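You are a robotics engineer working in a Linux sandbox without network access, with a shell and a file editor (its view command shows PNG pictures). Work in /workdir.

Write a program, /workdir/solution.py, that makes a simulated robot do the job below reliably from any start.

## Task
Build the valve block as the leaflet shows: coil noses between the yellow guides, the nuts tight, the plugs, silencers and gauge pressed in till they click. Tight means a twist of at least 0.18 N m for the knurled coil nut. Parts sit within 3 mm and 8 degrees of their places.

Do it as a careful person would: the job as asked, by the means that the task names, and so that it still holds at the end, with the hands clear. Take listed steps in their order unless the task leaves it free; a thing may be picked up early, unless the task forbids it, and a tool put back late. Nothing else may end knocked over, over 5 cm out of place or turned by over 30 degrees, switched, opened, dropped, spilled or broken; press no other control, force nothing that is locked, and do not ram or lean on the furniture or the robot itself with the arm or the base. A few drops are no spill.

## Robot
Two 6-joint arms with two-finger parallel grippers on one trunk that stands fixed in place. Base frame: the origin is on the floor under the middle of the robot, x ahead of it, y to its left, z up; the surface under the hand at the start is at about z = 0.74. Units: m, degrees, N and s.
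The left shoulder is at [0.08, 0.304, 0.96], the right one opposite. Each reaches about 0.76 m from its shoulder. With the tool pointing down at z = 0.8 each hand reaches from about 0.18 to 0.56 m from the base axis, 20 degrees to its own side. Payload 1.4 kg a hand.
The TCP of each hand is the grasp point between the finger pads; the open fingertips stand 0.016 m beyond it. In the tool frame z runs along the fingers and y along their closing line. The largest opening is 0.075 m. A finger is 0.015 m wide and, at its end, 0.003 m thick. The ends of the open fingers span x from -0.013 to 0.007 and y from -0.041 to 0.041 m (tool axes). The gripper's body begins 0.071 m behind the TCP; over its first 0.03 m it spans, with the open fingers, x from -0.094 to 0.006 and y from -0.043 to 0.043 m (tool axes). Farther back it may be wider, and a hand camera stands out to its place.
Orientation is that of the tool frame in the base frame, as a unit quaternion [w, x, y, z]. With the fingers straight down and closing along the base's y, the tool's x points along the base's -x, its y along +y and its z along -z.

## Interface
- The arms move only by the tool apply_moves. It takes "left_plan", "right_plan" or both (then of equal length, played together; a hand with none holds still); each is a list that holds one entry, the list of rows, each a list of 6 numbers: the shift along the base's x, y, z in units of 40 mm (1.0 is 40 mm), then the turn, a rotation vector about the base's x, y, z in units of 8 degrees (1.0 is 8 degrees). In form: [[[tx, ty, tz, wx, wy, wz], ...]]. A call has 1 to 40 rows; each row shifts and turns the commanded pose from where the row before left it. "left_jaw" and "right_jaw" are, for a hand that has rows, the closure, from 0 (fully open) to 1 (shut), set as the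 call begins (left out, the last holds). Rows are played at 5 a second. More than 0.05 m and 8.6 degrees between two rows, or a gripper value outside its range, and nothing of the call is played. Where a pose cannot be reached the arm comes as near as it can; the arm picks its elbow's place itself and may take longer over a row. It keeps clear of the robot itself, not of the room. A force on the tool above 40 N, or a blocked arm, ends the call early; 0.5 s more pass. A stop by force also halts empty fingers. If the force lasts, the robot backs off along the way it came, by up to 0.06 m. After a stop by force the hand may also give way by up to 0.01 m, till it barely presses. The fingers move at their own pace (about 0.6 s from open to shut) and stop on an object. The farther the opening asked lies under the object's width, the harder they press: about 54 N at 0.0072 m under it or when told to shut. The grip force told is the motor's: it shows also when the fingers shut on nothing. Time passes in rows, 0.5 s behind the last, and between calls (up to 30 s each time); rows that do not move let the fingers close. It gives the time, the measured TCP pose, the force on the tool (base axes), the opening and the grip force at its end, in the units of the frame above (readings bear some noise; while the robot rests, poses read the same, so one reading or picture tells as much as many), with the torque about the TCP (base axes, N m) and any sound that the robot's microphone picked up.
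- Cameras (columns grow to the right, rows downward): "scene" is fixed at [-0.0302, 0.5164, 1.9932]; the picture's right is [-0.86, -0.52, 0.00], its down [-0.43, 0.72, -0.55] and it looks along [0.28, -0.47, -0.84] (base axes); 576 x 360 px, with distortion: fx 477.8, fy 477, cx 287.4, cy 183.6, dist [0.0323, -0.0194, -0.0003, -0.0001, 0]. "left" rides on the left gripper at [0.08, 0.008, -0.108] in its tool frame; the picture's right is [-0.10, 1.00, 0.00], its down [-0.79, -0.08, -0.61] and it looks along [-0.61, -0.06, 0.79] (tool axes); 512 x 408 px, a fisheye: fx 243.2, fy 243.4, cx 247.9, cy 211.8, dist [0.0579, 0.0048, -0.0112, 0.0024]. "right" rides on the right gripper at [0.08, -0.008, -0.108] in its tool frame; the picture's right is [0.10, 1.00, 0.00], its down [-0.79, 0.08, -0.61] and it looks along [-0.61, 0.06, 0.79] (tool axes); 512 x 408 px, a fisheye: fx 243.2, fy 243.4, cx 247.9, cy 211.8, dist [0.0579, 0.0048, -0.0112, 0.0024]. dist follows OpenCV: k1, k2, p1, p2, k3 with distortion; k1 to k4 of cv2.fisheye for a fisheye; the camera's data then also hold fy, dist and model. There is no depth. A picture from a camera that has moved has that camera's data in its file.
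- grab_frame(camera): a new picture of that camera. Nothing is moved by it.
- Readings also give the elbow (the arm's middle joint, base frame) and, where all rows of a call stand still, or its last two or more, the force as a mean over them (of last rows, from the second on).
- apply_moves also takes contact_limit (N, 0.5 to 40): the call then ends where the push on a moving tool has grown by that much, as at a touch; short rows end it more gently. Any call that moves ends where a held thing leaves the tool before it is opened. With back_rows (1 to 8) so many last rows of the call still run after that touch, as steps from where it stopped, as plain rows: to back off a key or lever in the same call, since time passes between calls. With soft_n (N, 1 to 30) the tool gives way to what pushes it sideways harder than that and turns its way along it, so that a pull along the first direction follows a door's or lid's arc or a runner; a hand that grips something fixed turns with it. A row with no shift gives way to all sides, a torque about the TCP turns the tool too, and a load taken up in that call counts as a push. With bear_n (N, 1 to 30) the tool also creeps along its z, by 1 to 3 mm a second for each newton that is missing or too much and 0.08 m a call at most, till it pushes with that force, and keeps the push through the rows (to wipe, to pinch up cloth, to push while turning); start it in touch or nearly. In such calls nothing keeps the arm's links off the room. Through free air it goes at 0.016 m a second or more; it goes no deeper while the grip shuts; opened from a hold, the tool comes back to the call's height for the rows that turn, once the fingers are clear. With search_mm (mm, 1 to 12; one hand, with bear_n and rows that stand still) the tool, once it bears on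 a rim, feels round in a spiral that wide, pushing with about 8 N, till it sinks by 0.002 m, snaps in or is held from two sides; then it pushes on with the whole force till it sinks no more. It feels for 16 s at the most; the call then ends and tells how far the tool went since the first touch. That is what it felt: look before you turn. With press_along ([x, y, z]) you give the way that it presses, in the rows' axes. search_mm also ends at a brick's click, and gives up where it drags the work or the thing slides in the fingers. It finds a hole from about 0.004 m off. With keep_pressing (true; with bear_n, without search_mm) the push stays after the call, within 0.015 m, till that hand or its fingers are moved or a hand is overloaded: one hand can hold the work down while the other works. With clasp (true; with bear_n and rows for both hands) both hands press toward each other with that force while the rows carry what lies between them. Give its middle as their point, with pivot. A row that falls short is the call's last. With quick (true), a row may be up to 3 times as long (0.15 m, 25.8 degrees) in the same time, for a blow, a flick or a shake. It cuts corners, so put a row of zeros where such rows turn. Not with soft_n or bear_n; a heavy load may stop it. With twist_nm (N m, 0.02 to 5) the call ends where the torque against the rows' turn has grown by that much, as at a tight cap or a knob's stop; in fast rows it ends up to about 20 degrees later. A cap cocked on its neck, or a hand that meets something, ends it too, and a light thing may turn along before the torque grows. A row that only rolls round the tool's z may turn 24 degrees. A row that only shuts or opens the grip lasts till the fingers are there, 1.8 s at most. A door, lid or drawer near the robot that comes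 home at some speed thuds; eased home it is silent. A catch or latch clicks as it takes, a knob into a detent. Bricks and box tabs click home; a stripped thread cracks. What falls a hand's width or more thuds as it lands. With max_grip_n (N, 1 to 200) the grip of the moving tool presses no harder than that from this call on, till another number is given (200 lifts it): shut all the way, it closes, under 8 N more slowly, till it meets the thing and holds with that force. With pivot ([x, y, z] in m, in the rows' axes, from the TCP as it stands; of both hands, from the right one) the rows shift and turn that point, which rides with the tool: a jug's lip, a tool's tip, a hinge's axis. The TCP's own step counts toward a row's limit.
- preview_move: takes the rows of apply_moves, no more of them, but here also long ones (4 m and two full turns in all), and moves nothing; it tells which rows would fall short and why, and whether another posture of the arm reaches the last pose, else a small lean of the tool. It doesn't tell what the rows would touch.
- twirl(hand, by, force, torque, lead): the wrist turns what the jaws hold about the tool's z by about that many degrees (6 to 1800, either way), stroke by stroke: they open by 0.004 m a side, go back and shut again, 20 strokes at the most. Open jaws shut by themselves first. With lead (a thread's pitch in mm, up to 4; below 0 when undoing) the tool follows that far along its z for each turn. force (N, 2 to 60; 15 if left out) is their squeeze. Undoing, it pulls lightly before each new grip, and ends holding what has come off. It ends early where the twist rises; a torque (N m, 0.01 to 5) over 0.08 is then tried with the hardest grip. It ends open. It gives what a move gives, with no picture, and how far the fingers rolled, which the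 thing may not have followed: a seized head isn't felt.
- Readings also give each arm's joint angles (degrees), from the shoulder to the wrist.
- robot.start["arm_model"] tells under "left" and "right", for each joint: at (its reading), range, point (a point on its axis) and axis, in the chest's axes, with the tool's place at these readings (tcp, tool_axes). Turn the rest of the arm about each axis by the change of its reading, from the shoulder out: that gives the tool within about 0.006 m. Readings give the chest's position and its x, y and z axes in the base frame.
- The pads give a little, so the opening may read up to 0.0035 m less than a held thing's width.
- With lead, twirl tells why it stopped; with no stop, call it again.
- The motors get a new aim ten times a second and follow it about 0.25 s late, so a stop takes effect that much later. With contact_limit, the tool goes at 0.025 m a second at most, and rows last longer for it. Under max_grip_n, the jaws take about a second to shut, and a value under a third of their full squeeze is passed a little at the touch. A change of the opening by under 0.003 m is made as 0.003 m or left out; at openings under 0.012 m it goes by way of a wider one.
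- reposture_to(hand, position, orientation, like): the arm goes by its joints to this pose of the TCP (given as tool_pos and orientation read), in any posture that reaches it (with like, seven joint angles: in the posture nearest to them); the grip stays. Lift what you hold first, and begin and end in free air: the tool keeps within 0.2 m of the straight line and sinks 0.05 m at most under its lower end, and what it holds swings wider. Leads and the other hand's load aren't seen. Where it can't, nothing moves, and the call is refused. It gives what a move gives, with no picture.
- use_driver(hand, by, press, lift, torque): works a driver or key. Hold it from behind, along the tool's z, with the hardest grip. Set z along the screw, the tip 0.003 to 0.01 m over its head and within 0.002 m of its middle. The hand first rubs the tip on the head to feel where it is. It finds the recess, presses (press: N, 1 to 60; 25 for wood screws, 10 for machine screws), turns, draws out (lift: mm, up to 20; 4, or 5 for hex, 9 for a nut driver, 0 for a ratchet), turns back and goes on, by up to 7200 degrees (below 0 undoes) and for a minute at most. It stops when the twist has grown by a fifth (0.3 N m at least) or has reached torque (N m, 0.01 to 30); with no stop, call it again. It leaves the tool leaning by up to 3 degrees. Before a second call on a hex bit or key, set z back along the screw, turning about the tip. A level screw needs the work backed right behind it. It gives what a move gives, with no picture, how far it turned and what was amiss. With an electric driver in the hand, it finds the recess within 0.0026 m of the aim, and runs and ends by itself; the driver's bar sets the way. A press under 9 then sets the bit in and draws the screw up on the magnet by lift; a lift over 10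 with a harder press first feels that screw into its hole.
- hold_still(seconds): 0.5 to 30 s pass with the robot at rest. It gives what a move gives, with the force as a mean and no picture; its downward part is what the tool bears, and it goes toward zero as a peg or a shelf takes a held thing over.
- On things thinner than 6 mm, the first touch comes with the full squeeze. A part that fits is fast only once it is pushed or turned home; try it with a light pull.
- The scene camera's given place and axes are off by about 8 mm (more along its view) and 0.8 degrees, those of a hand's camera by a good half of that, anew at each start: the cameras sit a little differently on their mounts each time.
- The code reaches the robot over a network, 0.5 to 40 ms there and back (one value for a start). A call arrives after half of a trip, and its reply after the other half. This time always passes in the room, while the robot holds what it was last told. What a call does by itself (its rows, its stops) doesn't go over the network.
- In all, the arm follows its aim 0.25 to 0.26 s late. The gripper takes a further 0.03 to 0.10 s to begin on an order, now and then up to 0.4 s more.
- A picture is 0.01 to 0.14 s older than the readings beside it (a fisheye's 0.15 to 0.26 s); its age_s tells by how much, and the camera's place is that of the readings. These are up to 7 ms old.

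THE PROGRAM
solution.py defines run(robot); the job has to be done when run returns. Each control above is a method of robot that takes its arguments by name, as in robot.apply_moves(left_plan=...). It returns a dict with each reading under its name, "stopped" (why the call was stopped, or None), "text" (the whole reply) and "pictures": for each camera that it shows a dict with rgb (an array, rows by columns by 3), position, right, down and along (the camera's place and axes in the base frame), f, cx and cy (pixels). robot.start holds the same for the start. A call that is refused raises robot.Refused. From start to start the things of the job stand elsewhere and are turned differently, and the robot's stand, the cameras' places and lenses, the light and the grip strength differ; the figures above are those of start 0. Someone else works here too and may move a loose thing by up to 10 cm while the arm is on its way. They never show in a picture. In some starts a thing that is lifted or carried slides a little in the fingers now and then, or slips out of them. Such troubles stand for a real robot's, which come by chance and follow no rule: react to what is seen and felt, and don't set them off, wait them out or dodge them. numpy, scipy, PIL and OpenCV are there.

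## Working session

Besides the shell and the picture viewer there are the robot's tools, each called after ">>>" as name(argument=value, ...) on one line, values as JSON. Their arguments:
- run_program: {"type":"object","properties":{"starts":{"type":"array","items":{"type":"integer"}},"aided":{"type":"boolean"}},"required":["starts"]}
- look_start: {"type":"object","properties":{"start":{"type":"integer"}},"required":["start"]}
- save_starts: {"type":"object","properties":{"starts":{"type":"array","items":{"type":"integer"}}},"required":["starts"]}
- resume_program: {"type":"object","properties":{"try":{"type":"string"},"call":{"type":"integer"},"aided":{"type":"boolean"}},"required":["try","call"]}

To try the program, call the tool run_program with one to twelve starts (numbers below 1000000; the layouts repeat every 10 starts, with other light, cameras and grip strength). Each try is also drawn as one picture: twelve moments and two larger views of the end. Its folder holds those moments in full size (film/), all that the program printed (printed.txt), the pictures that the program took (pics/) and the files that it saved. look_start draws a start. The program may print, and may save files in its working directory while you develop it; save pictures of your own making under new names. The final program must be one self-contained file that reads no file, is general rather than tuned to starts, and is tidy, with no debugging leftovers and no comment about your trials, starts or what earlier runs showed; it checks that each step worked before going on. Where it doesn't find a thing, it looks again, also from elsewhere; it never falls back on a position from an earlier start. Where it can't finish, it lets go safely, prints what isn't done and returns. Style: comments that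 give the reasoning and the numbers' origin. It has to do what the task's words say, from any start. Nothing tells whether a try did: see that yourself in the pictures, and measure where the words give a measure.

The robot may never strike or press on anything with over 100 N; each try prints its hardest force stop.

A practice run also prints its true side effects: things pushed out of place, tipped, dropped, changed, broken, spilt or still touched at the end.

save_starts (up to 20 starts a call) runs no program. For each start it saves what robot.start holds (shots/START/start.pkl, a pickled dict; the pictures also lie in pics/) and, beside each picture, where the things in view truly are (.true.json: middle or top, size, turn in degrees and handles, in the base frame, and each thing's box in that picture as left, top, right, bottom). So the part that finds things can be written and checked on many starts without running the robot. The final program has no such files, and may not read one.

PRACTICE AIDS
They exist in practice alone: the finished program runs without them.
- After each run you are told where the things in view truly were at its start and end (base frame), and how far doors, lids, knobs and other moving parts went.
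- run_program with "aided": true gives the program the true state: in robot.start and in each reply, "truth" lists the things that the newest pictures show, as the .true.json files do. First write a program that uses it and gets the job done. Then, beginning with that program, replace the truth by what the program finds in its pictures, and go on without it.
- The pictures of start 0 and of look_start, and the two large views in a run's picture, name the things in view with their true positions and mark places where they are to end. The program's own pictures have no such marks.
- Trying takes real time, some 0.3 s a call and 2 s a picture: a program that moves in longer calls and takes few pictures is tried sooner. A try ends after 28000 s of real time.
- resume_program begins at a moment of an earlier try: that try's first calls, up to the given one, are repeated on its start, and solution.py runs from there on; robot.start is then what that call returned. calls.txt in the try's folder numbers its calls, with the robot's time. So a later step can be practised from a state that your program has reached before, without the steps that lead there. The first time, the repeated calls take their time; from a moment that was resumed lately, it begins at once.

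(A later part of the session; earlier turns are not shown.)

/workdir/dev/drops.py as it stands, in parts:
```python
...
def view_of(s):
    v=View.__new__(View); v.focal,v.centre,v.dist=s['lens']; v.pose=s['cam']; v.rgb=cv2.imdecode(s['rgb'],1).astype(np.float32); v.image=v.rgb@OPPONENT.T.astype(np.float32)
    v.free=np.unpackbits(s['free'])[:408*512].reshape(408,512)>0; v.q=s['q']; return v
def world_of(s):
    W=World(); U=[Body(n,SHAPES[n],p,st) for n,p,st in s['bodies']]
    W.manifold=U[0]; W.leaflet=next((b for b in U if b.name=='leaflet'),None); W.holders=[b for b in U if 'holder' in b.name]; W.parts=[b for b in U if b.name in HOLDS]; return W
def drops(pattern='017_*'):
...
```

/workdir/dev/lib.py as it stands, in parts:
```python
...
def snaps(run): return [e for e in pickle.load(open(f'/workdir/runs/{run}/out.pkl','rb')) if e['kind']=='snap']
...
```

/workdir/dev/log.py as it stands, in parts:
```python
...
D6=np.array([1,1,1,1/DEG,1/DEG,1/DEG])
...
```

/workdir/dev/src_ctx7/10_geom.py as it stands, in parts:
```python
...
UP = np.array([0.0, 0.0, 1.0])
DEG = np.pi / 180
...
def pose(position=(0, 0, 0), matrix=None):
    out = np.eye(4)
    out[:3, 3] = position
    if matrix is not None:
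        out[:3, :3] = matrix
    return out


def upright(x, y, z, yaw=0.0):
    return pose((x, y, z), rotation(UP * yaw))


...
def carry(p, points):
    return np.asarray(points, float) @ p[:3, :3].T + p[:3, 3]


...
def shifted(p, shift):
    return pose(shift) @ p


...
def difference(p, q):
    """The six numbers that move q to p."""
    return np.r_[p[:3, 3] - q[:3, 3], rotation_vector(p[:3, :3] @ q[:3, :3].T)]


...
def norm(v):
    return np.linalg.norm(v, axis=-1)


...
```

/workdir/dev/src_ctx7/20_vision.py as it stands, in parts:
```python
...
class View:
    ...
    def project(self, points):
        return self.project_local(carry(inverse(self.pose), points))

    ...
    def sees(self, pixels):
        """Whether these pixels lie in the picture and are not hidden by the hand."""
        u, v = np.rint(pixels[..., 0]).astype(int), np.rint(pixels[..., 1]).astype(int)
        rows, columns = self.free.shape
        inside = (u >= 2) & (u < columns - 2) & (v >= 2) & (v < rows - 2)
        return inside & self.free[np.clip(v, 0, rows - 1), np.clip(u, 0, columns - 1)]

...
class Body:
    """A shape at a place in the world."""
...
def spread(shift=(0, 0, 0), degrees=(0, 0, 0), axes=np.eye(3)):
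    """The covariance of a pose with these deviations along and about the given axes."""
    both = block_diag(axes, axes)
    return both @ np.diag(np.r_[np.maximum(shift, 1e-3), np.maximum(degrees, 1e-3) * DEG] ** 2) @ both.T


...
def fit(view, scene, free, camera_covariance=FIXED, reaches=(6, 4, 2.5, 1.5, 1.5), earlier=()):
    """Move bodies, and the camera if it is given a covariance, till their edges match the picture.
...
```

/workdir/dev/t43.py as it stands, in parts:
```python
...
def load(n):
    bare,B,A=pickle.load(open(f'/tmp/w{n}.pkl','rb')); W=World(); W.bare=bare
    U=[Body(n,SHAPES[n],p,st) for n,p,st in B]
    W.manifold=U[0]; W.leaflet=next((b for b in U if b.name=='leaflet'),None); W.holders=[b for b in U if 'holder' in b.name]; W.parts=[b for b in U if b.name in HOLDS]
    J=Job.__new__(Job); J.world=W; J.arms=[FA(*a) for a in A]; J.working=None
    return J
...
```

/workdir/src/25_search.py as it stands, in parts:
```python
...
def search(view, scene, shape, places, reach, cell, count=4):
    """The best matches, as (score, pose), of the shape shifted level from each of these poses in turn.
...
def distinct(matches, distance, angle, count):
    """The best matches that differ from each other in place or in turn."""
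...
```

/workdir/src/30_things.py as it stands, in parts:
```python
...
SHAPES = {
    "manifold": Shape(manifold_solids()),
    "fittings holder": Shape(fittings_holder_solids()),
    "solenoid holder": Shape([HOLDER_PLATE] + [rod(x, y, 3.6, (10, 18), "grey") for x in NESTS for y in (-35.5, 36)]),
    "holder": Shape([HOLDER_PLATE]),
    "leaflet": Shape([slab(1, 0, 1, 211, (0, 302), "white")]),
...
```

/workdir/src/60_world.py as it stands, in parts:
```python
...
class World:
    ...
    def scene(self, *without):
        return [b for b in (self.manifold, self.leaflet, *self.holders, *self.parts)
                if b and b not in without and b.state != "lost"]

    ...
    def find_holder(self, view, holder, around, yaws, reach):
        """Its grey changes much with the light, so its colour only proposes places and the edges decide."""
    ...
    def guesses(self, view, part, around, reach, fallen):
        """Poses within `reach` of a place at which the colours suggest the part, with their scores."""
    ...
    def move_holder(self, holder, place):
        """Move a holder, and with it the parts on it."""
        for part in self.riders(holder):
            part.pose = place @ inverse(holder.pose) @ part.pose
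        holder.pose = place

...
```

View /workdir/dev/m.png

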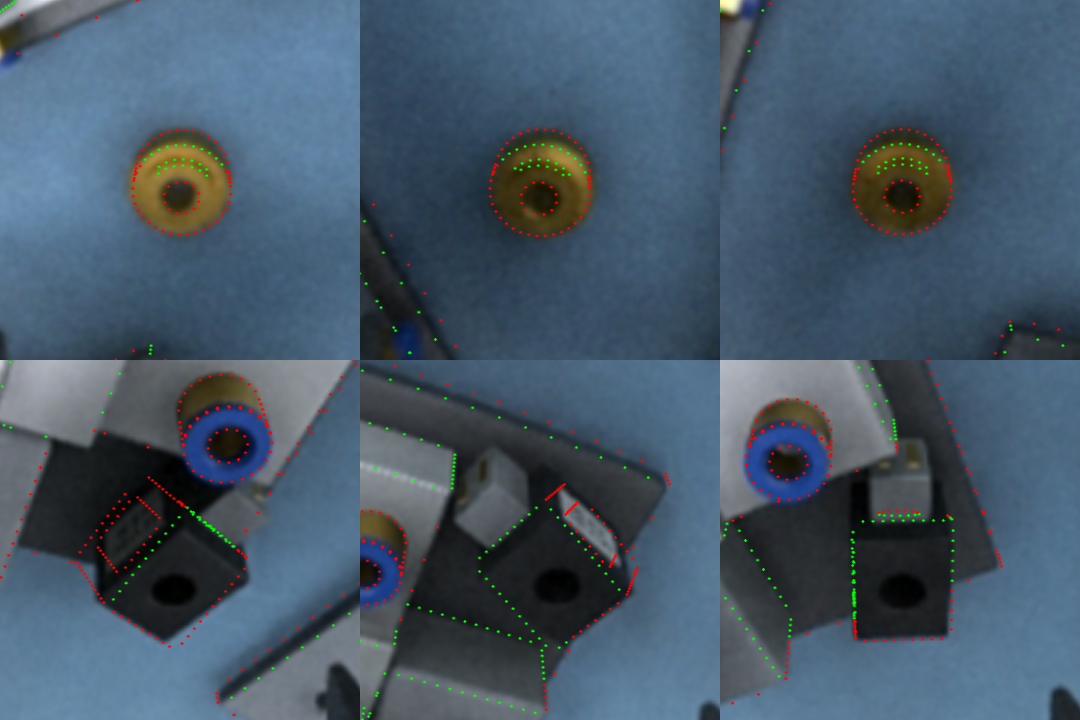

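```bash
cd /workdir/dev; cat > t47.py <<'E'
from drops import *
D=pickle.load(open('/tmp/drops.pkl','rb'))
for d in D[int(sys.argv[1])::2]:
    k=d['kind']; t0=time.time(); txt=''
    for s in d['first']:
        W=world_of(s); v=view_of(s); last=s['tag'][3]; part=Body(k,SHAPES[k],np.eye(4),'lost')
        G=W.guesses(v,part,last,110,True); mid=lambda p:carry(p,UP*part.shape.height/2)
        G=distinct([(sc,pose(mid(p))) for sc,p in G],25,1,5); miss=[norm((p[:3,3]-d['centre'])) for sc,p in G]
        txt+=' | '+' '.join(('*%.0f(%.0f)'%(sc,m) if m<22 else '%.0f'%sc) for (sc,p),m in zip(G,miss))
    print(d['name'],d['tilt'],'far %.0f'%norm((last-d['centre'])[:2]),txt,flush=True)
E
export OMP_NUM_THREADS=1; (timeout 570 python3 t47.py 0 > /tmp/a.txt 2>&1 & timeout 570 python3 t47.py 1 > /tmp/b.txt 2>&1; wait; cat /tmp/a.txt /tmp/b.txt | sort -k1.3,1.4 -s)
```

```text
20co0 90 far 25  | *2496(8) | *3665(8)
20co2 26 far 16  | *1382(10) 629 | *1429(10)
21co1 91 far 77  | *2635(7) | *2051(9)
23co1 13 far 7  | *2359(7) | *3197(8)
24co1 0 far 5  | *3281(7) 427 | *3344(5) 477
26co0 20 far 20  | *1758(14) | *1587(11)
26co2 12 far 23  | *2598(9) 800 750 733 *505(21) | *2528(9) 1229
29co1 0 far 13  | *2212(4) | *1472(4)
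20co1 0 far 14  | *2828(8) 431 | *3938(10) 568
21co0 0 far 11  | *2474(4) | *1398(6) 938
21co2 0 far 7  | *2529(4) 599 | *2737(4) 1620
23co0 0 far 23  | *1525(3) | *2448(4)
23co2 90 far 32  | *1043(3) | *3832(5) 1276 948 505
24co0 0 far 24  | *1789(7) | *1805(6)
26co1 0 far 14  | *2880(9) | *4511(7) 2728
29co0 90 far 34  | *3317(5) | *3605(6) 465
29co2 0 far 7  | *2090(7) | *2554(8)
20ga0 93 far 157  | 2190 1249 | 2358 410
21ga0 57 far 96  | *3262(2) | *2481(2)
23ga0 0 far 5  | *3120(15) 1981 | *2467(15) 916
26ga0 0 far 3  | *2723(13) *702(20) | *2940(1)
29ga0 90 far 27  | *5320(2) 886 | *5738(6) 2296 1747 1364
24ga0 90 far 102  | 2474 2079 *1909(5) 726 680 | 4441 2206 *1979(2) 527
20nu1 180 far 41  | *1204(1) 107 104 | *1135(2) 102
21nu0 180 far 41  | *1206(4) | *1280(4) 112 100
21nu2 20 far 7  | *1469(5) 109 | *1453(5) 102
23nu0 0 far 1  | *1406(2) 113 | *1238(4) 102
23nu2 0 far 4  | *1315(3) | *1695(1) 101
24nu1 90 far 22  | *798(2) 104 | *916(4)
26nu2 28 far 4  | *1534(5) 109 | *2056(3) 595 116 101 100
29nu0 0 far 17  | *1454(1) 117 | *1454(2) 156 138
20nu0 0 far 1  | *1048(1) | *1620(4) 111
21nu1 27 far 5  | *1688(2) 101 | *1577(1) 132
23nu1 180 far 37  | *1223(4) | *1246(2)
24nu0 0 far 9  | *1230(4) | *1342(2)
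24nu2 90 far 19  | *1048(3) 104 98 | *1011(2)
26nu1 19 far 8  | *1547(3) 103 | *1455(3)
20pl1 88 far 13  | 1529 *1236(8) | 1507 *1405(7)
21pl1 27 far 7  | *1241(8) | *1236(5)
23pl1 0 far 2  | *1475(5) | *1430(4)
24pl0 100 far 21  | *1711(4) | *1595(4)
24pl2 180 far 40  | *1212(3) | *913(2) 237
26pl1 90 far 128  | *1590(5) | *1808(2)
29pl1 90 far 164  |  | 
20pl0 0 far 2  | *1305(1) | *1354(1)
20pl2 90 far 39  | 1560 *790(5) | 1304 *1249(5)
21pl0 180 far 49  | *464(2) | *418(1)
21pl2 105 far 58  | *1405(5) 517 | *1583(5) 304
23pl0 180 far 37  | *826(3) | *415(2)
23pl2 90 far 71  | *803(1) 588 | *1375(3) 360
24pl1 106 far 37  | *813(4) | *953(4)
26pl0 90 far 22  | *956(2) | *1139(2)
26pl2 90 far 66  | *920(2) | *1447(2)
29pl0 57 far 19  | *1376(9) | *1485(8)
29pl2 105 far 25  | *1696(5) | *1380(6)
20si0 90 far 48  | *1369(1) 979 930 846 698 | *1196(1) 924 822 451 448
21si0 99 far 47  | *1801(4) 531 524 511 | *1278(3) 208 207 200
23si0 108 far 22  | *929(7) | *1302(7) 407
24si1 90 far 107  | *2407(0) 885 863 737 692 | *2331(2) 924 641 607 577
26si0 90 far 25  | *873(2) 240 236 197 | *994(1) 210
29si0 90 far 74  | *1629(1) 884 467 291 284 | *1713(2) 696 402 304
20si1 0 far 2  | *1340(1) 1065 969 868 825 | *974(1) 958 945 866 699
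21si1 0 far 4  | *1173(2) | *839(1)
23si1 90 far 64  | *1823(3) 992 471 | *1863(2) 503 292
24si0 90 far 23  | 1091 *1044(1) 647 634 412 | *1336(2) 1050 988 894 574
26si1 90 far 57  | *1220(1) 346 336 | *1409(1) 200 182
29si1 90 far 11  | *1033(3) 595 500 482 382 | *1551(2) 722 679
```

```bash
cd /workdir/dev; cat > t48.py <<'E'
from drops import *
rng=np.random.default_rng(int(sys.argv[1])); ims=[]; n=ok=0
for d in sorted(glob.glob('/workdir/runs/017_*'))[int(sys.argv[1])::2]:
    S=pickle.load(open(d+'/snaps.pkl','rb'))
    for s in [s for s in S if s['tag'] and s['tag'][2]=='first'][::2]:
        W=world_of(s); v=view_of(s); h=min(W.holders,key=lambda h:norm(h.position-s['tag'][3])); p0=h.pose
        if v.sees(v.project(carry(p0,h.shape.corners))).mean()<.7: continue
        a=rng.uniform(0,6.3); sh=np.array([np.cos(a),np.sin(a),0])*rng.uniform(30,95); W.move_holder(h,shifted(h.pose@upright(0,0,0,rng.uniform(-25,25)*DEG),sh))
        r=W.find_holder(v,h,h.pose,np.arange(-88,89,8)*DEG,130); e=difference(h.pose,p0)*D6; good=r and norm(e)<4; n+=1; ok+=good
        if not good:
            M=search(v,W.scene(h,*W.parts),h.shape,[p0@upright(0,0,0,a*DEG) for a in np.arange(-88,89,8)],130,4); out=[]
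            for sc,pl in distinct(M,20,.3,5):
                h.pose=pl; shr,c,_=fit(v,W.scene(h)+[h],{h:spread((15,15,3),(1,1,5))},reaches=(4,3,2,1.5)); out.append(f'{sc:.0f} off{norm(difference(pl,p0)[:3]):.0f}/{difference(pl,p0)[5]/DEG:.0f} {shr[h]:.2f}')
            print(d[-2:],s['n'],h.name[:3],r,e.round(),*out,sep=' | ')
print(ok,n)
E
export OMP_NUM_THREADS=1; (timeout 570 python3 t48.py 0 > /tmp/a.txt 2>&1 & timeout 570 python3 t48.py 1 > /tmp/b.txt 2>&1; wait; cat /tmp/a.txt /tmp/b.txt | cut -c1-200)
```

```text
20 | 32 | sol | False | [-31. -36.   0.   0.  -0. -23.] | 43590 off0/0 0.54 | 24881 off14/-24 0.15 | 21309 off11/24 0.11 | 15906 off6/-48 0.14 | 12925 off0/64 0.24
20 | 77 | sol | False | [-60. -49.   0.   0.   0.   2.] | 45051 off0/0 0.55 | 21313 off4/24 0.15 | 20785 off4/-24 0.17 | 13375 off11/-48 0.12 | 12226 off8/48 0.08
20 | 260 | fit | False | [-41. -37.   0.  -0.   0.  25.] | 46564 off0/0 0.51 | 30724 off31/-88 0.18 | 30389 off34/88 0.11 | 26878 off9/24 0.06 | 23599 off6/-24 0.06
23 | 36 | sol | False | [74. -8.  0. -0.  0.  8.] | 48019 off0/0 0.51 | 26108 off4/-24 0.13 | 23981 off8/24 0.15 | 21394 off34/88 0.40 | 21366 off34/-88 0.41
23 | 59 | sol | False | [-20. -51.   0.  -0.  -0. -18.] | 48183 off0/0 0.46 | 34158 off34/-88 0.32 | 32887 off32/88 0.23 | 30306 off4/-24 0.14 | 29688 off12/24 0.10
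23 | 220 | fit | False | [ 35. -28.   0.  -0.   0.   6.] | 46315 off0/0 0.56 | 26812 off6/24 0.06 | 21985 off6/-24 0.12 | 17210 off9/48 0.10 | 16758 off4/-48 0.12
23 | 244 | fit | False | [73. 42.  0. -0.  0. 14.] | 40485 off0/0 0.55 | 23414 off16/-24 0.13 | 22814 off20/24 0.14 | 22469 off34/-88 0.19 | 22297 off34/88 0.18
23 | 269 | fit | False | [  5.  87.   0.   0.  -0. -22.] | 47010 off0/0 0.50 | 33338 off30/-88 0.19 | 32797 off30/88 0.15 | 31790 off12/-24 0.11 | 31528 off16/24 0.06
23 | 291 | fit | False | [-21.  34.   0.   0.  -0.  -2.] | 53628 off0/0 0.51 | 31307 off8/-24 0.08 | 30864 off9/24 0.09 | 27534 off8/-48 0.11 | 26924 off30/88 0.13
26 | 33 | sol | False | [ 13. -43.   0.   0.  -0. -22.] | 41510 off0/0 0.51 | 18716 off0/24 0.11 | 18054 off4/-24 0.16 | 13327 off0/48 0.10 | 11136 off4/-48 0.11
26 | 57 | sol | False | [-36.  24.   0.   0.   0. -20.] | 42433 off0/0 0.49 | 20840 off4/24 0.07 | 20175 off6/-24 0.15 | 15435 off34/40 0.04 | 15245 off4/48 0.18
26 | 81 | sol | False | [-43. -24.   0.  -0.  -0.   9.] | 34428 off0/0 0.45 | 20124 off14/24 0.09 | 16925 off9/-24 0.10 | 16138 off25/48 0.11 | 13374 off68/88 0.14
26 | 107 | sol | False | [28. 87.  0.  0.  0. -7.] | 42410 off0/0 0.47 | 19695 off9/24 0.06 | 15928 off0/-24 0.14 | 13631 off8/48 0.06 | 10789 off6/-64 0.14
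26 | 152 | fit | False | [-86.  33.   0.  -0.  -0.  -0.] | 37105 off0/0 0.47 | 17359 off9/-24 0.12 | 15437 off6/24 0.12 | 13402 off6/-48 0.07 | 10421 off11/48 0.07
26 | 218 | fit | False | [ 57. -18.   0.  -0.   0.  13.] | 39591 off0/0 0.71 | 21654 off6/-64 0.12 | 20697 off9/-24 0.12 | 19359 off34/88 0.25 | 18583 off9/24 0.10
14 29
21 | 32 | sol | False | [-91.  -8.   0.   0.   0. -18.] | 45293 off0/0 0.53 | 22041 off6/24 0.10 | 20717 off6/-24 0.20 | 15180 off4/-48 0.10 | 15125 off6/48 0.11
21 | 55 | sol | False | [ 48. -15.   0.   0.   0.  -4.] | 45501 off0/0 0.55 | 22334 off6/-24 0.18 | 18653 off9/24 0.17 | 16299 off9/48 0.18 | 14759 off6/-48 0.12
21 | 170 | fit | False | [13. 45.  0. -0.  0. 13.] | 50342 off0/0 0.54 | 25972 off9/-24 0.07 | 25336 off4/24 0.14 | 19144 off4/48 0.10 | 19009 off0/-48 0.06
21 | 198 | fit | False | [-12.  60.   0.  -0.  -0.  24.] | 43572 off0/0 0.53 | 22650 off9/24 0.13 | 18910 off4/-24 0.07 | 14972 off4/48 0.10 | 13767 off4/-48 0.10
21 | 221 | fit | False | [ 75. -17.   0.  -0.  -0.   2.] | 48982 off0/0 0.66 | 24359 off4/-24 0.11 | 23956 off9/24 0.08 | 23116 off8/-56 0.10 | 20708 off32/88 0.26
21 | 249 | fit | False | [-7. 40.  0. -0. -0. 23.] | 42366 off0/0 0.44 | 30733 off32/88 0.10 | 30691 off30/-88 0.26 | 29561 off16/-24 0.06 | 28325 off14/24 0.07
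24 | 34 | sol | False | [62. 16.  0. -0.  0. -2.] | 35225 off0/0 0.46 | 15923 off11/-24 0.12 | 12071 off6/24 0.10 | 7849 off0/-48 0.11 | 6078 off8/48 0.13
24 | 96 | sol | False | [66. 27.  0.  0.  0. 18.] | 45443 off0/0 0.52 | 24051 off6/24 0.11 | 23208 off8/-24 0.15 | 16303 off4/-48 0.06 | 15040 off11/48 0.11
24 | 118 | sol | False | [-39. -26.   0.   0.   0.  17.] | 39916 off0/0 0.54 | 17070 off4/-24 0.06 | 16958 off4/24 0.08 | 11258 off0/-48 0.06 | 10548 off4/64 0.10
24 | 163 | fit | False | [-63.  -4.   0.   0.  -0.  13.] | 31858 off0/0 0.54 | 12177 off6/-24 0.09 | 10128 off12/24 0.11 | 9428 off31/-88 0.19 | 9313 off9/-64 0.11
29 | 32 | sol | False | [-15. -83.   0.   0.   0. -11.] | 42647 off0/0 0.39 | 20045 off18/-24 0.16 | 18380 off4/24 0.15 | 15131 off13/-48 0.14 | 15074 off29/-88 0.34
29 | 77 | sol | False | [39. -8.  0.  0. -0. -1.] | 49111 off0/0 0.53 | 24925 off13/24 0.07 | 23249 off4/-24 0.07 | 18508 off11/-48 0.13 | 18081 off34/88 0.16
19 31
```

```bash
cd /workdir; wc -l src/*.py; cat src/10_geom.py src/20_vision.py
```

```text
   100 src/10_geom.py
   369 src/20_vision.py
    92 src/25_search.py
    81 src/30_things.py
   133 src/40_kinematics.py
    75 src/45_hand.py
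   177 src/50_arm.py
   389 src/60_world.py
   209 src/70_plan.py
   403 src/80_job.py
  2028 total
import contextlib
import functools
import itertools

import cv2
import numpy as np
from scipy.linalg import block_diag
from scipy.spatial.transform import Rotation

# ---------------------------------------------------------------------------
# Geometry.  Lengths are in mm and poses are 4x4 matrices; metres appear only
# where the robot is spoken to.
# ---------------------------------------------------------------------------

UP = np.array([0.0, 0.0, 1.0])
DEG = np.pi / 180


def rotation(vector):
    return cv2.Rodrigues(np.asarray(vector, float))[0]


def rotation_vector(matrix):
    return Rotation.from_matrix(matrix).as_rotvec()


def pose(position=(0, 0, 0), matrix=None):
    out = np.eye(4)
    out[:3, 3] = position
    if matrix is not None:
        out[:3, :3] = matrix
    return out


def upright(x, y, z, yaw=0.0):
    return pose((x, y, z), rotation(UP * yaw))


def inverse(p):
    return np.linalg.inv(p)


def carry(p, points):
    return np.asarray(points, float) @ p[:3, :3].T + p[:3, 3]


def nudge(six):
    """The pose of a shift (first three) and a rotation vector (last three)."""
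    return pose(six[:3], rotation(six[3:6]))


def as_six(p):
    return np.r_[p[:3, 3], rotation_vector(p[:3, :3])]


def shifted(p, shift):
    return pose(shift) @ p


def turned(p, vector, about):
    """The pose p, turned by a rotation vector about a point (outer frame)."""
    r = rotation(vector)
    return pose(about - r @ about, r) @ p


def moved(p, six):
    """The pose p, shifted and turned about its own origin along the outer axes."""
    return pose(p[:3, 3] + six[:3], rotation(six[3:6]) @ p[:3, :3])


def difference(p, q):
    """The six numbers that move q to p."""
    return np.r_[p[:3, 3] - q[:3, 3], rotation_vector(p[:3, :3] @ q[:3, :3].T)]


def blend(p, q, share):
    """The pose this share of the straight way from p to q."""
    return moved(p, share * difference(q, p))


def yaw_of(p):
    return np.arctan2(p[1, 0] - p[0, 1], p[0, 0] + p[1, 1])


def lean_of(p):
    return np.arccos(np.clip(p[2, 2], -1, 1))


def wrap(angle, period=2 * np.pi):
    return (angle + period / 2) % period - period / 2


def norm(v):
    return np.linalg.norm(v, axis=-1)


def unit(v):
    return v / np.maximum(norm(v), 1e-9)[..., None]


# ---------------------------------------------------------------------------
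# Pictures, and things modelled as boxes and upright cylinders.
# ---------------------------------------------------------------------------

# Measured in pictures balanced on the bench top: each material's colour (RGB) from above
# and as a wall, and the spread of its tones (see `tones`).
COLOURS = {
    "bench": ((108, 145, 176), (108, 145, 176), (0.22, 0.04, 0.02)),
    "alu": ((140, 145, 149), (71, 79, 83), (0.25, 0.04, 0.02)),
    "steel": ((102, 112, 116), (65, 72, 75), (0.3, 0.06, 0.02)),
    "plate": ((65, 70, 74), (37, 50, 62), (0.22, 0.04, 0.02)),
    "grey": ((110, 117, 125), (55, 64, 70), (0.22, 0.04, 0.02)),
    "black": ((48, 51, 54), (18, 21, 23), (0.22, 0.05, 0.02)),
    "hole": ((8, 8, 7), (8, 8, 7), (0.3, 0.35, 0.1)),
    "yellow": ((165, 141, 70), (76, 69, 32), (0.28, 0.2, 0.07)),
    "brass": ((120, 105, 55), (59, 53, 29), (0.28, 0.25, 0.08)),
    "blue": ((54, 84, 156), (16, 31, 62), (0.28, 0.2, 0.03)),
    "orange": ((192, 106, 51), (105, 58, 29), (0.22, 0.22, 0.06)),
    "white": ((198, 204, 206), (122, 132, 133), (0.22, 0.04, 0.02)),
    "label": ((130, 135, 138), (71, 77, 80), (0.3, 0.04, 0.02)),
    "lamp": ((185, 173, 127), (185, 173, 127), (0.25, 0.2, 0.05)),
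}
MATERIALS = list(COLOURS)
PALETTE, WALL_PALETTE, TONE_SPREAD = (np.array(column, float) for column in zip(*COLOURS.values()))
# Brightness and two colour differences; colour edges are the most telling ones.
OPPONENT = np.array([[0.33, 0.34, 0.33], [0.8, 0.0, -0.8], [-0.5, 1.0, -0.5]])
QUARTER_TURN = np.array([[0.0, 1.0], [-1.0, 0.0]])


class View:
    """One picture with its lens; `pose` is the camera's place in the world."""

    def __init__(self, picture, gain=None):
        self.focal = np.array([picture["f"], picture["fy"]])
        self.centre = np.array([picture["cx"], picture["cy"]])
        self.dist = np.array(picture["dist"], float)
        self.pose = pose(1000 * np.array(picture["position"]), Rotation.from_matrix(
            np.c_[picture["right"], picture["down"], picture["along"]]).as_matrix())
        rgb = picture["rgb"].astype(np.float32)
        rows, columns = np.indices(rgb.shape[:2])
        # The fisheye's corners are black beyond this radius.
        self.free = np.hypot(columns - self.centre[0], rows - self.centre[1]) < 276
        self.gain = self._balance(rgb) if gain is None else gain
        self.rgb = cv2.GaussianBlur(rgb, (0, 0), 0.6) * self.gain
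        self.image = self.rgb @ OPPONENT.T.astype(np.float32)

    def _balance(self, rgb):
        """Gains that give the bench, the largest bluish area, its standard colour."""
        pixels = cv2.blur(rgb, (5, 5))[::4, ::4][self.free[::4, ::4]] + 1
        blueness = np.log(pixels[:, 2] / pixels[:, 0])
        light = pixels[:, 2] > 0.5 * np.percentile(pixels[:, 2], 80)
        bench = pixels[light & (np.abs(blueness - np.percentile(blueness[light], 85)) < 0.12)]
        return (PALETTE[0] / np.median(bench[bench[:, 2] >= np.median(bench[:, 2])], axis=0)).astype(np.float32)

    def _bent(self, angle):
        k, square = self.dist, angle * angle
        return angle * (1 + square * (k[0] + square * (k[1] + square * (k[2] + square * k[3]))))

    def project_local(self, points):
        radius = np.maximum(np.hypot(points[..., 0], points[..., 1]), 1e-9)
        angle = np.minimum(np.arctan2(radius, points[..., 2]), 1.4)
        return points[..., :2] * (self._bent(angle) / radius)[..., None] * self.focal + self.centre

    def project(self, points):
        return self.project_local(carry(inverse(self.pose), points))

    def rays(self, pixels):
        """World directions of these pixels."""
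        flat = (np.asarray(pixels, float) - self.centre) / self.focal
        radius = np.maximum(norm(flat), 1e-9)
        angles = np.linspace(0, 1.4, 400)
        angle = np.interp(radius, self._bent(angles), angles)
        local = np.concatenate([flat * (np.sin(angle) / radius)[..., None], np.cos(angle)[..., None]], -1)
        return local @ self.pose[:3, :3].T

    def on_level(self, pixels, height):
        rays = self.rays(pixels)
        eye = self.pose[:3, 3]
        return eye + rays * ((height - eye[2]) / np.minimum(rays[..., 2], -0.02))[..., None]

    def sees(self, pixels):
        """Whether these pixels lie in the picture and are not hidden by the hand."""
        u, v = np.rint(pixels[..., 0]).astype(int), np.rint(pixels[..., 1]).astype(int)
        rows, columns = self.free.shape
        inside = (u >= 2) & (u < columns - 2) & (v >= 2) & (v < rows - 2)
        return inside & self.free[np.clip(v, 0, rows - 1), np.clip(u, 0, columns - 1)]

    def sample(self, pixels, image=None):
        image = self.image if image is None else image
        flat = pixels.reshape(-1, 2).astype(np.float32)
        # cv2.remap wants a map with short sides.
        grid = np.resize(flat, (len(flat) // 1024 + 1, 1024, 2))
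        values = cv2.remap(image, grid, None, cv2.INTER_LINEAR, borderMode=cv2.BORDER_REPLICATE)
        return values.reshape(-1, *image.shape[2:])[:len(flat)].reshape(*pixels.shape[:-1], *image.shape[2:])


def box(x, y, z, material):
    return (False, (x[0], y[0], z[0]), (x[1], y[1], z[1]), material)


def slab(x, y, half_x, half_y, z, material):
    return box((x - half_x, x + half_x), (y - half_y, y + half_y), z, material)


def rod(x, y, radius, z, material):
    return (True, (x - radius, y - radius, z[0]), (x + radius, y + radius, z[1]), material)


def mark(height):
    """The z range of a flat marking, such as the mouth of a bore."""
    return (height - 0.05, height + 0.05)


class Shape:
    """A union of boxes and upright cylinders."""

    def __init__(self, solids):
        self.round = np.array([s[0] for s in solids])
        self.low = np.array([s[1] for s in solids], float)
        self.high = np.array([s[2] for s in solids], float)
        self.material = np.array([MATERIALS.index(s[3]) for s in solids])
        self.middle, self.half = (self.low + self.high) / 2, (self.high - self.low) / 2
        self.height = self.high[:, 2].max()
        self.radius = np.where(self.round, norm(self.middle[:, :2]) + self.half[:, 0],
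                               norm(np.abs(self.middle[:, :2]) + self.half[:, :2])).max()
        self.bound = np.hypot(self.radius, self.height / 2)
        self.corners = np.array(list(itertools.product(*zip(self.low.min(0), self.high.max(0)))))
        self._lay_edges()

    def _lay_edges(self):
        """Points along all edges, as (solid, place in its unit box, direction)."""
        rows = []
        for i, half in enumerate(self.half):
            thin = half < 0.2
            if self.round[i]:
                count = int(np.clip(half[0] * 3, 12, 40))
                for a in np.arange(count) * 2 * np.pi / count:
                    rows += [(i, np.cos(a), np.sin(a), z, -np.sin(a), np.cos(a), 0) for z in (1, -1)[:2 - thin[2]]]
                continue
            for axis in np.flatnonzero(~thin):
                b, c = (axis + 1) % 3, (axis + 2) % 3
                count = int(np.clip(half[axis] * 0.7, 2, 10) + half[axis] / 8)
                for sb in (1, -1)[:2 - thin[b]]:
                    for sc in (1, -1)[:2 - thin[c]]:
                        for along in (np.arange(count) + 1) * 2 / (count + 1) - 1:
                            place = np.zeros(3)
                            place[[axis, b, c]] = along, sb, sc
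                            rows.append((i, *place, *np.eye(3)[axis]))
        self._edges = np.array(rows, float)

    def edges(self, eye):
        """Edge points with their directions, the cylinders' outlines from `eye` included."""
        rows = [self._edges]
        for i in np.flatnonzero(self.round & (self.half[:, 2] > 1)):
            to_eye = eye[:2] - self.middle[i, :2]
            spread = np.arccos(min(self.half[i, 0] / max(norm(to_eye), 1e-6), 1))
            count = int(np.clip(self.half[i, 2] * 0.8, 1, 10))
            for a in np.arctan2(to_eye[1], to_eye[0]) + np.array([-spread, spread]):
                rows.append([(i, np.cos(a), np.sin(a), z, 0, 0, 1)
                             for z in (np.arange(count) + 1) * 2 / (count + 1) - 1])
        rows = np.vstack(rows)
        solid = rows[:, 0].astype(int)
        return self.middle[solid] + rows[:, 1:4] * self.half[solid], rows[:, 4:], solid

    def cast(self, eye, rays):
        """Distance, material and surface normal where the rays first meet the shape."""
        rays = np.where(np.abs(rays) < 1e-9, 1e-9, rays)
        a, b = (self.low - eye)[None] / rays[:, None], (self.high - eye)[None] / rays[:, None]
        enter, leave = np.minimum(a, b), np.maximum(a, b)
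        if self.round.any():
            offset = eye[:2] - self.middle[self.round, :2]
            flat = (rays[:, :2] ** 2).sum(1)[:, None]
            mid = -(rays[:, :2] @ offset.T) / flat
            square = mid ** 2 - ((offset ** 2).sum(1) - self.half[self.round, 0] ** 2) / flat
            chord = np.where(square > 0, np.sqrt(np.abs(square)), -1e6)
            enter[:, self.round, :2] = (mid - chord)[..., None]
            leave[:, self.round, :2] = (mid + chord)[..., None]
        near = np.maximum(np.maximum(enter[..., 0], enter[..., 1]), enter[..., 2])
        far = np.minimum(np.minimum(leave[..., 0], leave[..., 1]), leave[..., 2])
        near[(near > far) | (near < 0)] = np.inf
        solid, each = near.argmin(1), np.arange(len(rays))
        distance = near[each, solid]
        axis = enter[each, solid].argmax(1)
        normal = -np.eye(3)[axis] * np.sign(rays)
        wall = self.round[solid] & (axis < 2) & np.isfinite(distance)
        normal[wall] = unit((eye + rays[wall] * distance[wall, None] - self.middle[solid[wall]]) * (1, 1, 0))
        return distance, self.material[solid], normal

    def depth(self, up):
        """How far the shape reaches below its origin when this direction of its own points up."""
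        level = np.where(self.round, self.half[:, 0] * norm(up[:2]), self.half[:, :2] @ np.abs(up[:2]))
        return max(0, *(level + self.half[:, 2] * abs(up[2]) - self.middle @ up))

    def clearance(self, points):
        """Distance from each point to the shape; below zero inside it."""
        offset = np.abs(points[:, None] - self.middle)
        gap = offset - self.half
        gap[:, self.round, 0] = norm(offset[:, self.round, :2]) - self.half[self.round, 0]
        gap[:, self.round, 1] = -1e3
        return (norm(np.maximum(gap, 0)) + np.minimum(gap.max(2), 0)).min(1)


class Body:
    """A shape at a place in the world."""

    def __init__(self, name, shape, place, state="loose"):
        self.name, self.shape, self.pose, self.state = name, shape, place, state

    @property
    def position(self):
        return self.pose[:3, 3]

    @property
    def middle(self):
        return carry(self.pose, UP * self.shape.height / 2)


def cast(view, bodies, rays):
    """Distance, material, normal and body number that these rays from the camera meet."""
    eye = view.pose[:3, 3]
    distance = np.full(len(rays), np.inf)
    material, owner = np.zeros(len(rays), int), np.full(len(rays), -1)
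    normal = np.tile(UP, (len(rays), 1))
    for number, body in enumerate(bodies):
        near = np.flatnonzero(norm(np.cross(rays, body.middle - eye)) < body.shape.bound)
        if not len(near):
            continue
        turn = body.pose[:3, :3]
        d, m, n = body.shape.cast((eye - body.position) @ turn, rays[near] @ turn)
        first = d < distance[near]
        hit = near[first]
        distance[hit], material[hit], normal[hit], owner[hit] = d[first], m[first], n[first] @ turn.T, number
    return distance, material, normal, owner


def shaded(material, normal):
    """Expected colour: the light comes from above, so walls are darker than tops."""
    up = np.clip(normal[:, 2:], 0, 1)
    return PALETTE[material] * up + WALL_PALETTE[material] * (1 - up)


def visible_edges(view, body, scene):
    """The body's edge points that the camera sees, each with the colour step expected across it."""
    eye = view.pose[:3, 3]
    local, along, solid = body.shape.edges(carry(inverse(body.pose), eye))
    points = carry(body.pose, local)
    pixels = view.project(points)
    keep = np.flatnonzero(view.sees(pixels))
    keep = keep[cast(view, scene, unit(points[keep] - eye))[0] > norm(points[keep] - eye) - 0.4]
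    local, along, solid, points, pixels = local[keep], along[keep], solid[keep], points[keep], pixels[keep]
    tangent = view.project(points + 0.5 * along @ body.pose[:3, :3].T) - pixels
    across = unit(tangent) @ QUARTER_TURN
    (d0, m0, n0, _), (d1, m1, n1, _) = (cast(view, scene, view.rays(pixels + s * across)) for s in (-1.3, 1.3))
    step = (shaded(m1, n1) - shaded(m0, n0)) @ OPPONENT.T
    # Where two flush faces of one material meet there is nothing to see.
    flush = (m0 == m1) & ((n0 * n1).sum(1) > 0.9) & (np.abs(np.minimum(d0, 1e4) - np.minimum(d1, 1e4)) < 8)
    keep = ~flush & (norm(tangent) > 0.12)
    # The sign of a step between like greys depends on the lamps, so it is left open.
    step[(m0 == m1) | (norm(step) < 35)] = 0
    return local[keep], along[keep], step[keep], solid[keep]


def seek_edges(view, pixels, across, step, reach):
    """How far each expected edge lies from its pixel, along `across`, and how clear it is (0 to 1)."""
    offsets = np.arange(-np.ceil(reach) - 1.5, np.ceil(reach) + 1.6, 0.5)
    line = pixels[:, None] + offsets[:, None] * across[:, None]
    beside = across[:, None, ::-1] * (1, -1)
    profile = sum(view.sample(line + s * beside) for s in (-1, 0, 1)) / 3
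    slope = profile[:, 4:] - profile[:, :-4]
    size = norm(slope)
    agree = (slope * unit(step)[:, None]).sum(2)
    score = np.where(norm(step)[:, None] > 0, np.maximum(agree, 0) ** 2 / (size + 1e-6), 0.6 * size)
    level = (profile[:, 4:, 0] + profile[:, :-4, 0]) / 2 + 40
    left, mid, right = score[:, :-2], score[:, 1:-1], score[:, 2:]
    clear = (mid / level[:, 1:-1]) * ((mid >= left) & (mid > right) & view.sees(line[:, 3:-3]))
    best = (np.sqrt(clear) * np.exp(-0.5 * (offsets[3:-3] / (0.8 * reach)) ** 2)).argmax(1)
    at = np.arange(len(best)), best
    fine = 0.25 * (left[at] - right[at]) / np.minimum(left[at] - 2 * mid[at] + right[at], -1e-6)
    return offsets[3:-3][best] + np.clip(fine, -0.3, 0.3), np.clip((clear[at] - 0.03) / 0.15, 0, 1)


def edge_terms(view, points, along, step, reach):
    """Pixel misses of world edge points, their clearness, and pixels per mm of motion."""
    pixels = view.project(points)
    across = unit(view.project(points + 0.5 * along) - pixels) @ QUARTER_TURN
    miss, clear = seek_edges(view, pixels, across, step, reach)
    gain = np.stack([((view.project(points + 0.1 * e) - pixels) * across).sum(1) * 10 for e in np.eye(3)], 1)
    return miss, clear, gain


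def best_shift(view, scene, bodies, reach):
    """The level shift of these bodies, within `reach`, at which their edges agree best with the picture."""
    edges = [visible_edges(view, body, scene) for body in bodies]
    points = np.vstack([carry(body.pose, edge[0]) for body, edge in zip(bodies, edges)])
    along = np.vstack([edge[1] @ body.pose[:3, :3].T for body, edge in zip(bodies, edges)])
    step = np.vstack([edge[2] for edge in edges])
    keep = np.flatnonzero(norm(step) > 0)
    keep = keep[::len(keep) // 400 + 1]
    points, along, step = points[keep], along[keep], unit(step[keep])
    across = 2.5 * unit(view.project(points + 0.5 * along) - view.project(points)) @ QUARTER_TURN
    grid = np.arange(-reach, reach + 1, 2.0)
    shifts = np.stack(np.meshgrid(grid, grid, [0]), -1).reshape(-1, 3)
    pixels = view.project(points + shifts[:, None])
    a, b = view.sample(pixels - across), view.sample(pixels + across)
    agree = ((b - a) * step).sum(2) / ((a[..., 0] + b[..., 0]) / 2 + 40)
    score = (np.clip(agree, -0.1, 0.25) * view.sees(pixels)).sum(1)
    # Along a lone straight edge all shifts are equally good; the least is taken.
    return shifts[((score + 1) * (1 - 0.15 * norm(shifts) / reach)).argmax()]


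def robust_step(rows, miss, clear, reach, prior, offset):
    """Least squares for the edge misses, with outliers weighted down and a Gaussian prior."""
    change = np.zeros(rows.shape[1])
    for width in np.geomspace(reach, max(0.3 * reach, 0.6), 5):
        # Neighbouring points share their errors, so each counts as one of 1 px.
        weight = clear / (1 + ((miss - rows @ change) / width) ** 2) ** 2
        information = rows.T @ (rows * weight[:, None])
        change = np.linalg.solve(information + prior, rows.T @ (weight * miss) - prior @ offset)
    return change, information


def spread(shift=(0, 0, 0), degrees=(0, 0, 0), axes=np.eye(3)):
    """The covariance of a pose with these deviations along and about the given axes."""
    both = block_diag(axes, axes)
    return both @ np.diag(np.r_[np.maximum(shift, 1e-3), np.maximum(degrees, 1e-3) * DEG] ** 2) @ both.T


FIXED = spread()


def fit(view, scene, free, camera_covariance=FIXED, reaches=(6, 4, 2.5, 1.5, 1.5), earlier=()):
    """Move bodies, and the camera if it is given a covariance, till their edges match the picture.

    `free` maps each body to be matched to the covariance of its place, in its own axes.
    With `earlier` views of the same scene, the covariance is that of all cameras together.
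    Gives each body's share of edge points that were found, the number that were looked
    for, and what the picture tells about the camera's place (an information matrix).
    """
    views, bodies = [view, *earlier], list(free)
    prior = block_diag(*(np.linalg.inv(covariance) for covariance in (camera_covariance, *free.values())))
    offset = np.zeros(len(prior))
    slot = {thing: slice(6 * k, 6 * k + 6) for k, thing in enumerate(views + bodies)}
    pairs = list(itertools.product(views, bodies))
    for stage, reach in enumerate(reaches):
        if stage % 2 == 0:
            edges = [visible_edges(seer, body, scene) for seer, body in pairs]
        rows, misses, clears, weights = [], [], [], []
        for (seer, body), (local, along, step, _) in zip(pairs, edges):
            points, turn = carry(body.pose, local), body.pose[:3, :3]
            miss, clear, gain = edge_terms(seer, points, along @ turn.T, step, reach)
            row = np.zeros((len(miss), len(prior)))
            row[:, slot[seer]] = -np.c_[gain, np.cross(points - seer.pose[:3, 3], gain)]
            row[:, slot[body]] = np.c_[gain @ turn, np.cross(local, gain @ turn)]
            # The points of one body share the errors of its model, and far points those of the lens.
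            weight = np.minimum(1, 220 / norm(points - seer.pose[:3, 3])) ** 3 * min(1, 150 / max(len(miss), 1))
            rows.append(row), misses.append(miss), clears.append(clear), weights.append(weight * clear)
        change, information = robust_step(np.vstack(rows), np.concatenate(misses), np.concatenate(weights),
                                          reach, prior, offset)
        offset += change
        for seer in views:
            seer.pose = moved(seer.pose, change[slot[seer]])
        for body in bodies:
            body.pose = body.pose @ nudge(change[slot[body]])
    count = {body: len(miss) for body, miss in zip(bodies, misses)}
    share = {body: ((np.abs(miss - row @ change) < 0.9) & (clear > 0.15)).sum() / max(len(miss), 1)
             for body, row, miss, clear in zip(bodies, rows, misses, clears)}
    total = information + prior
    posterior = total[:6, :6] - total[:6, 6:] @ np.linalg.solve(total[6:, 6:], total[6:, :6])
    return share, count, posterior - np.linalg.inv(camera_covariance[:6, :6])
```

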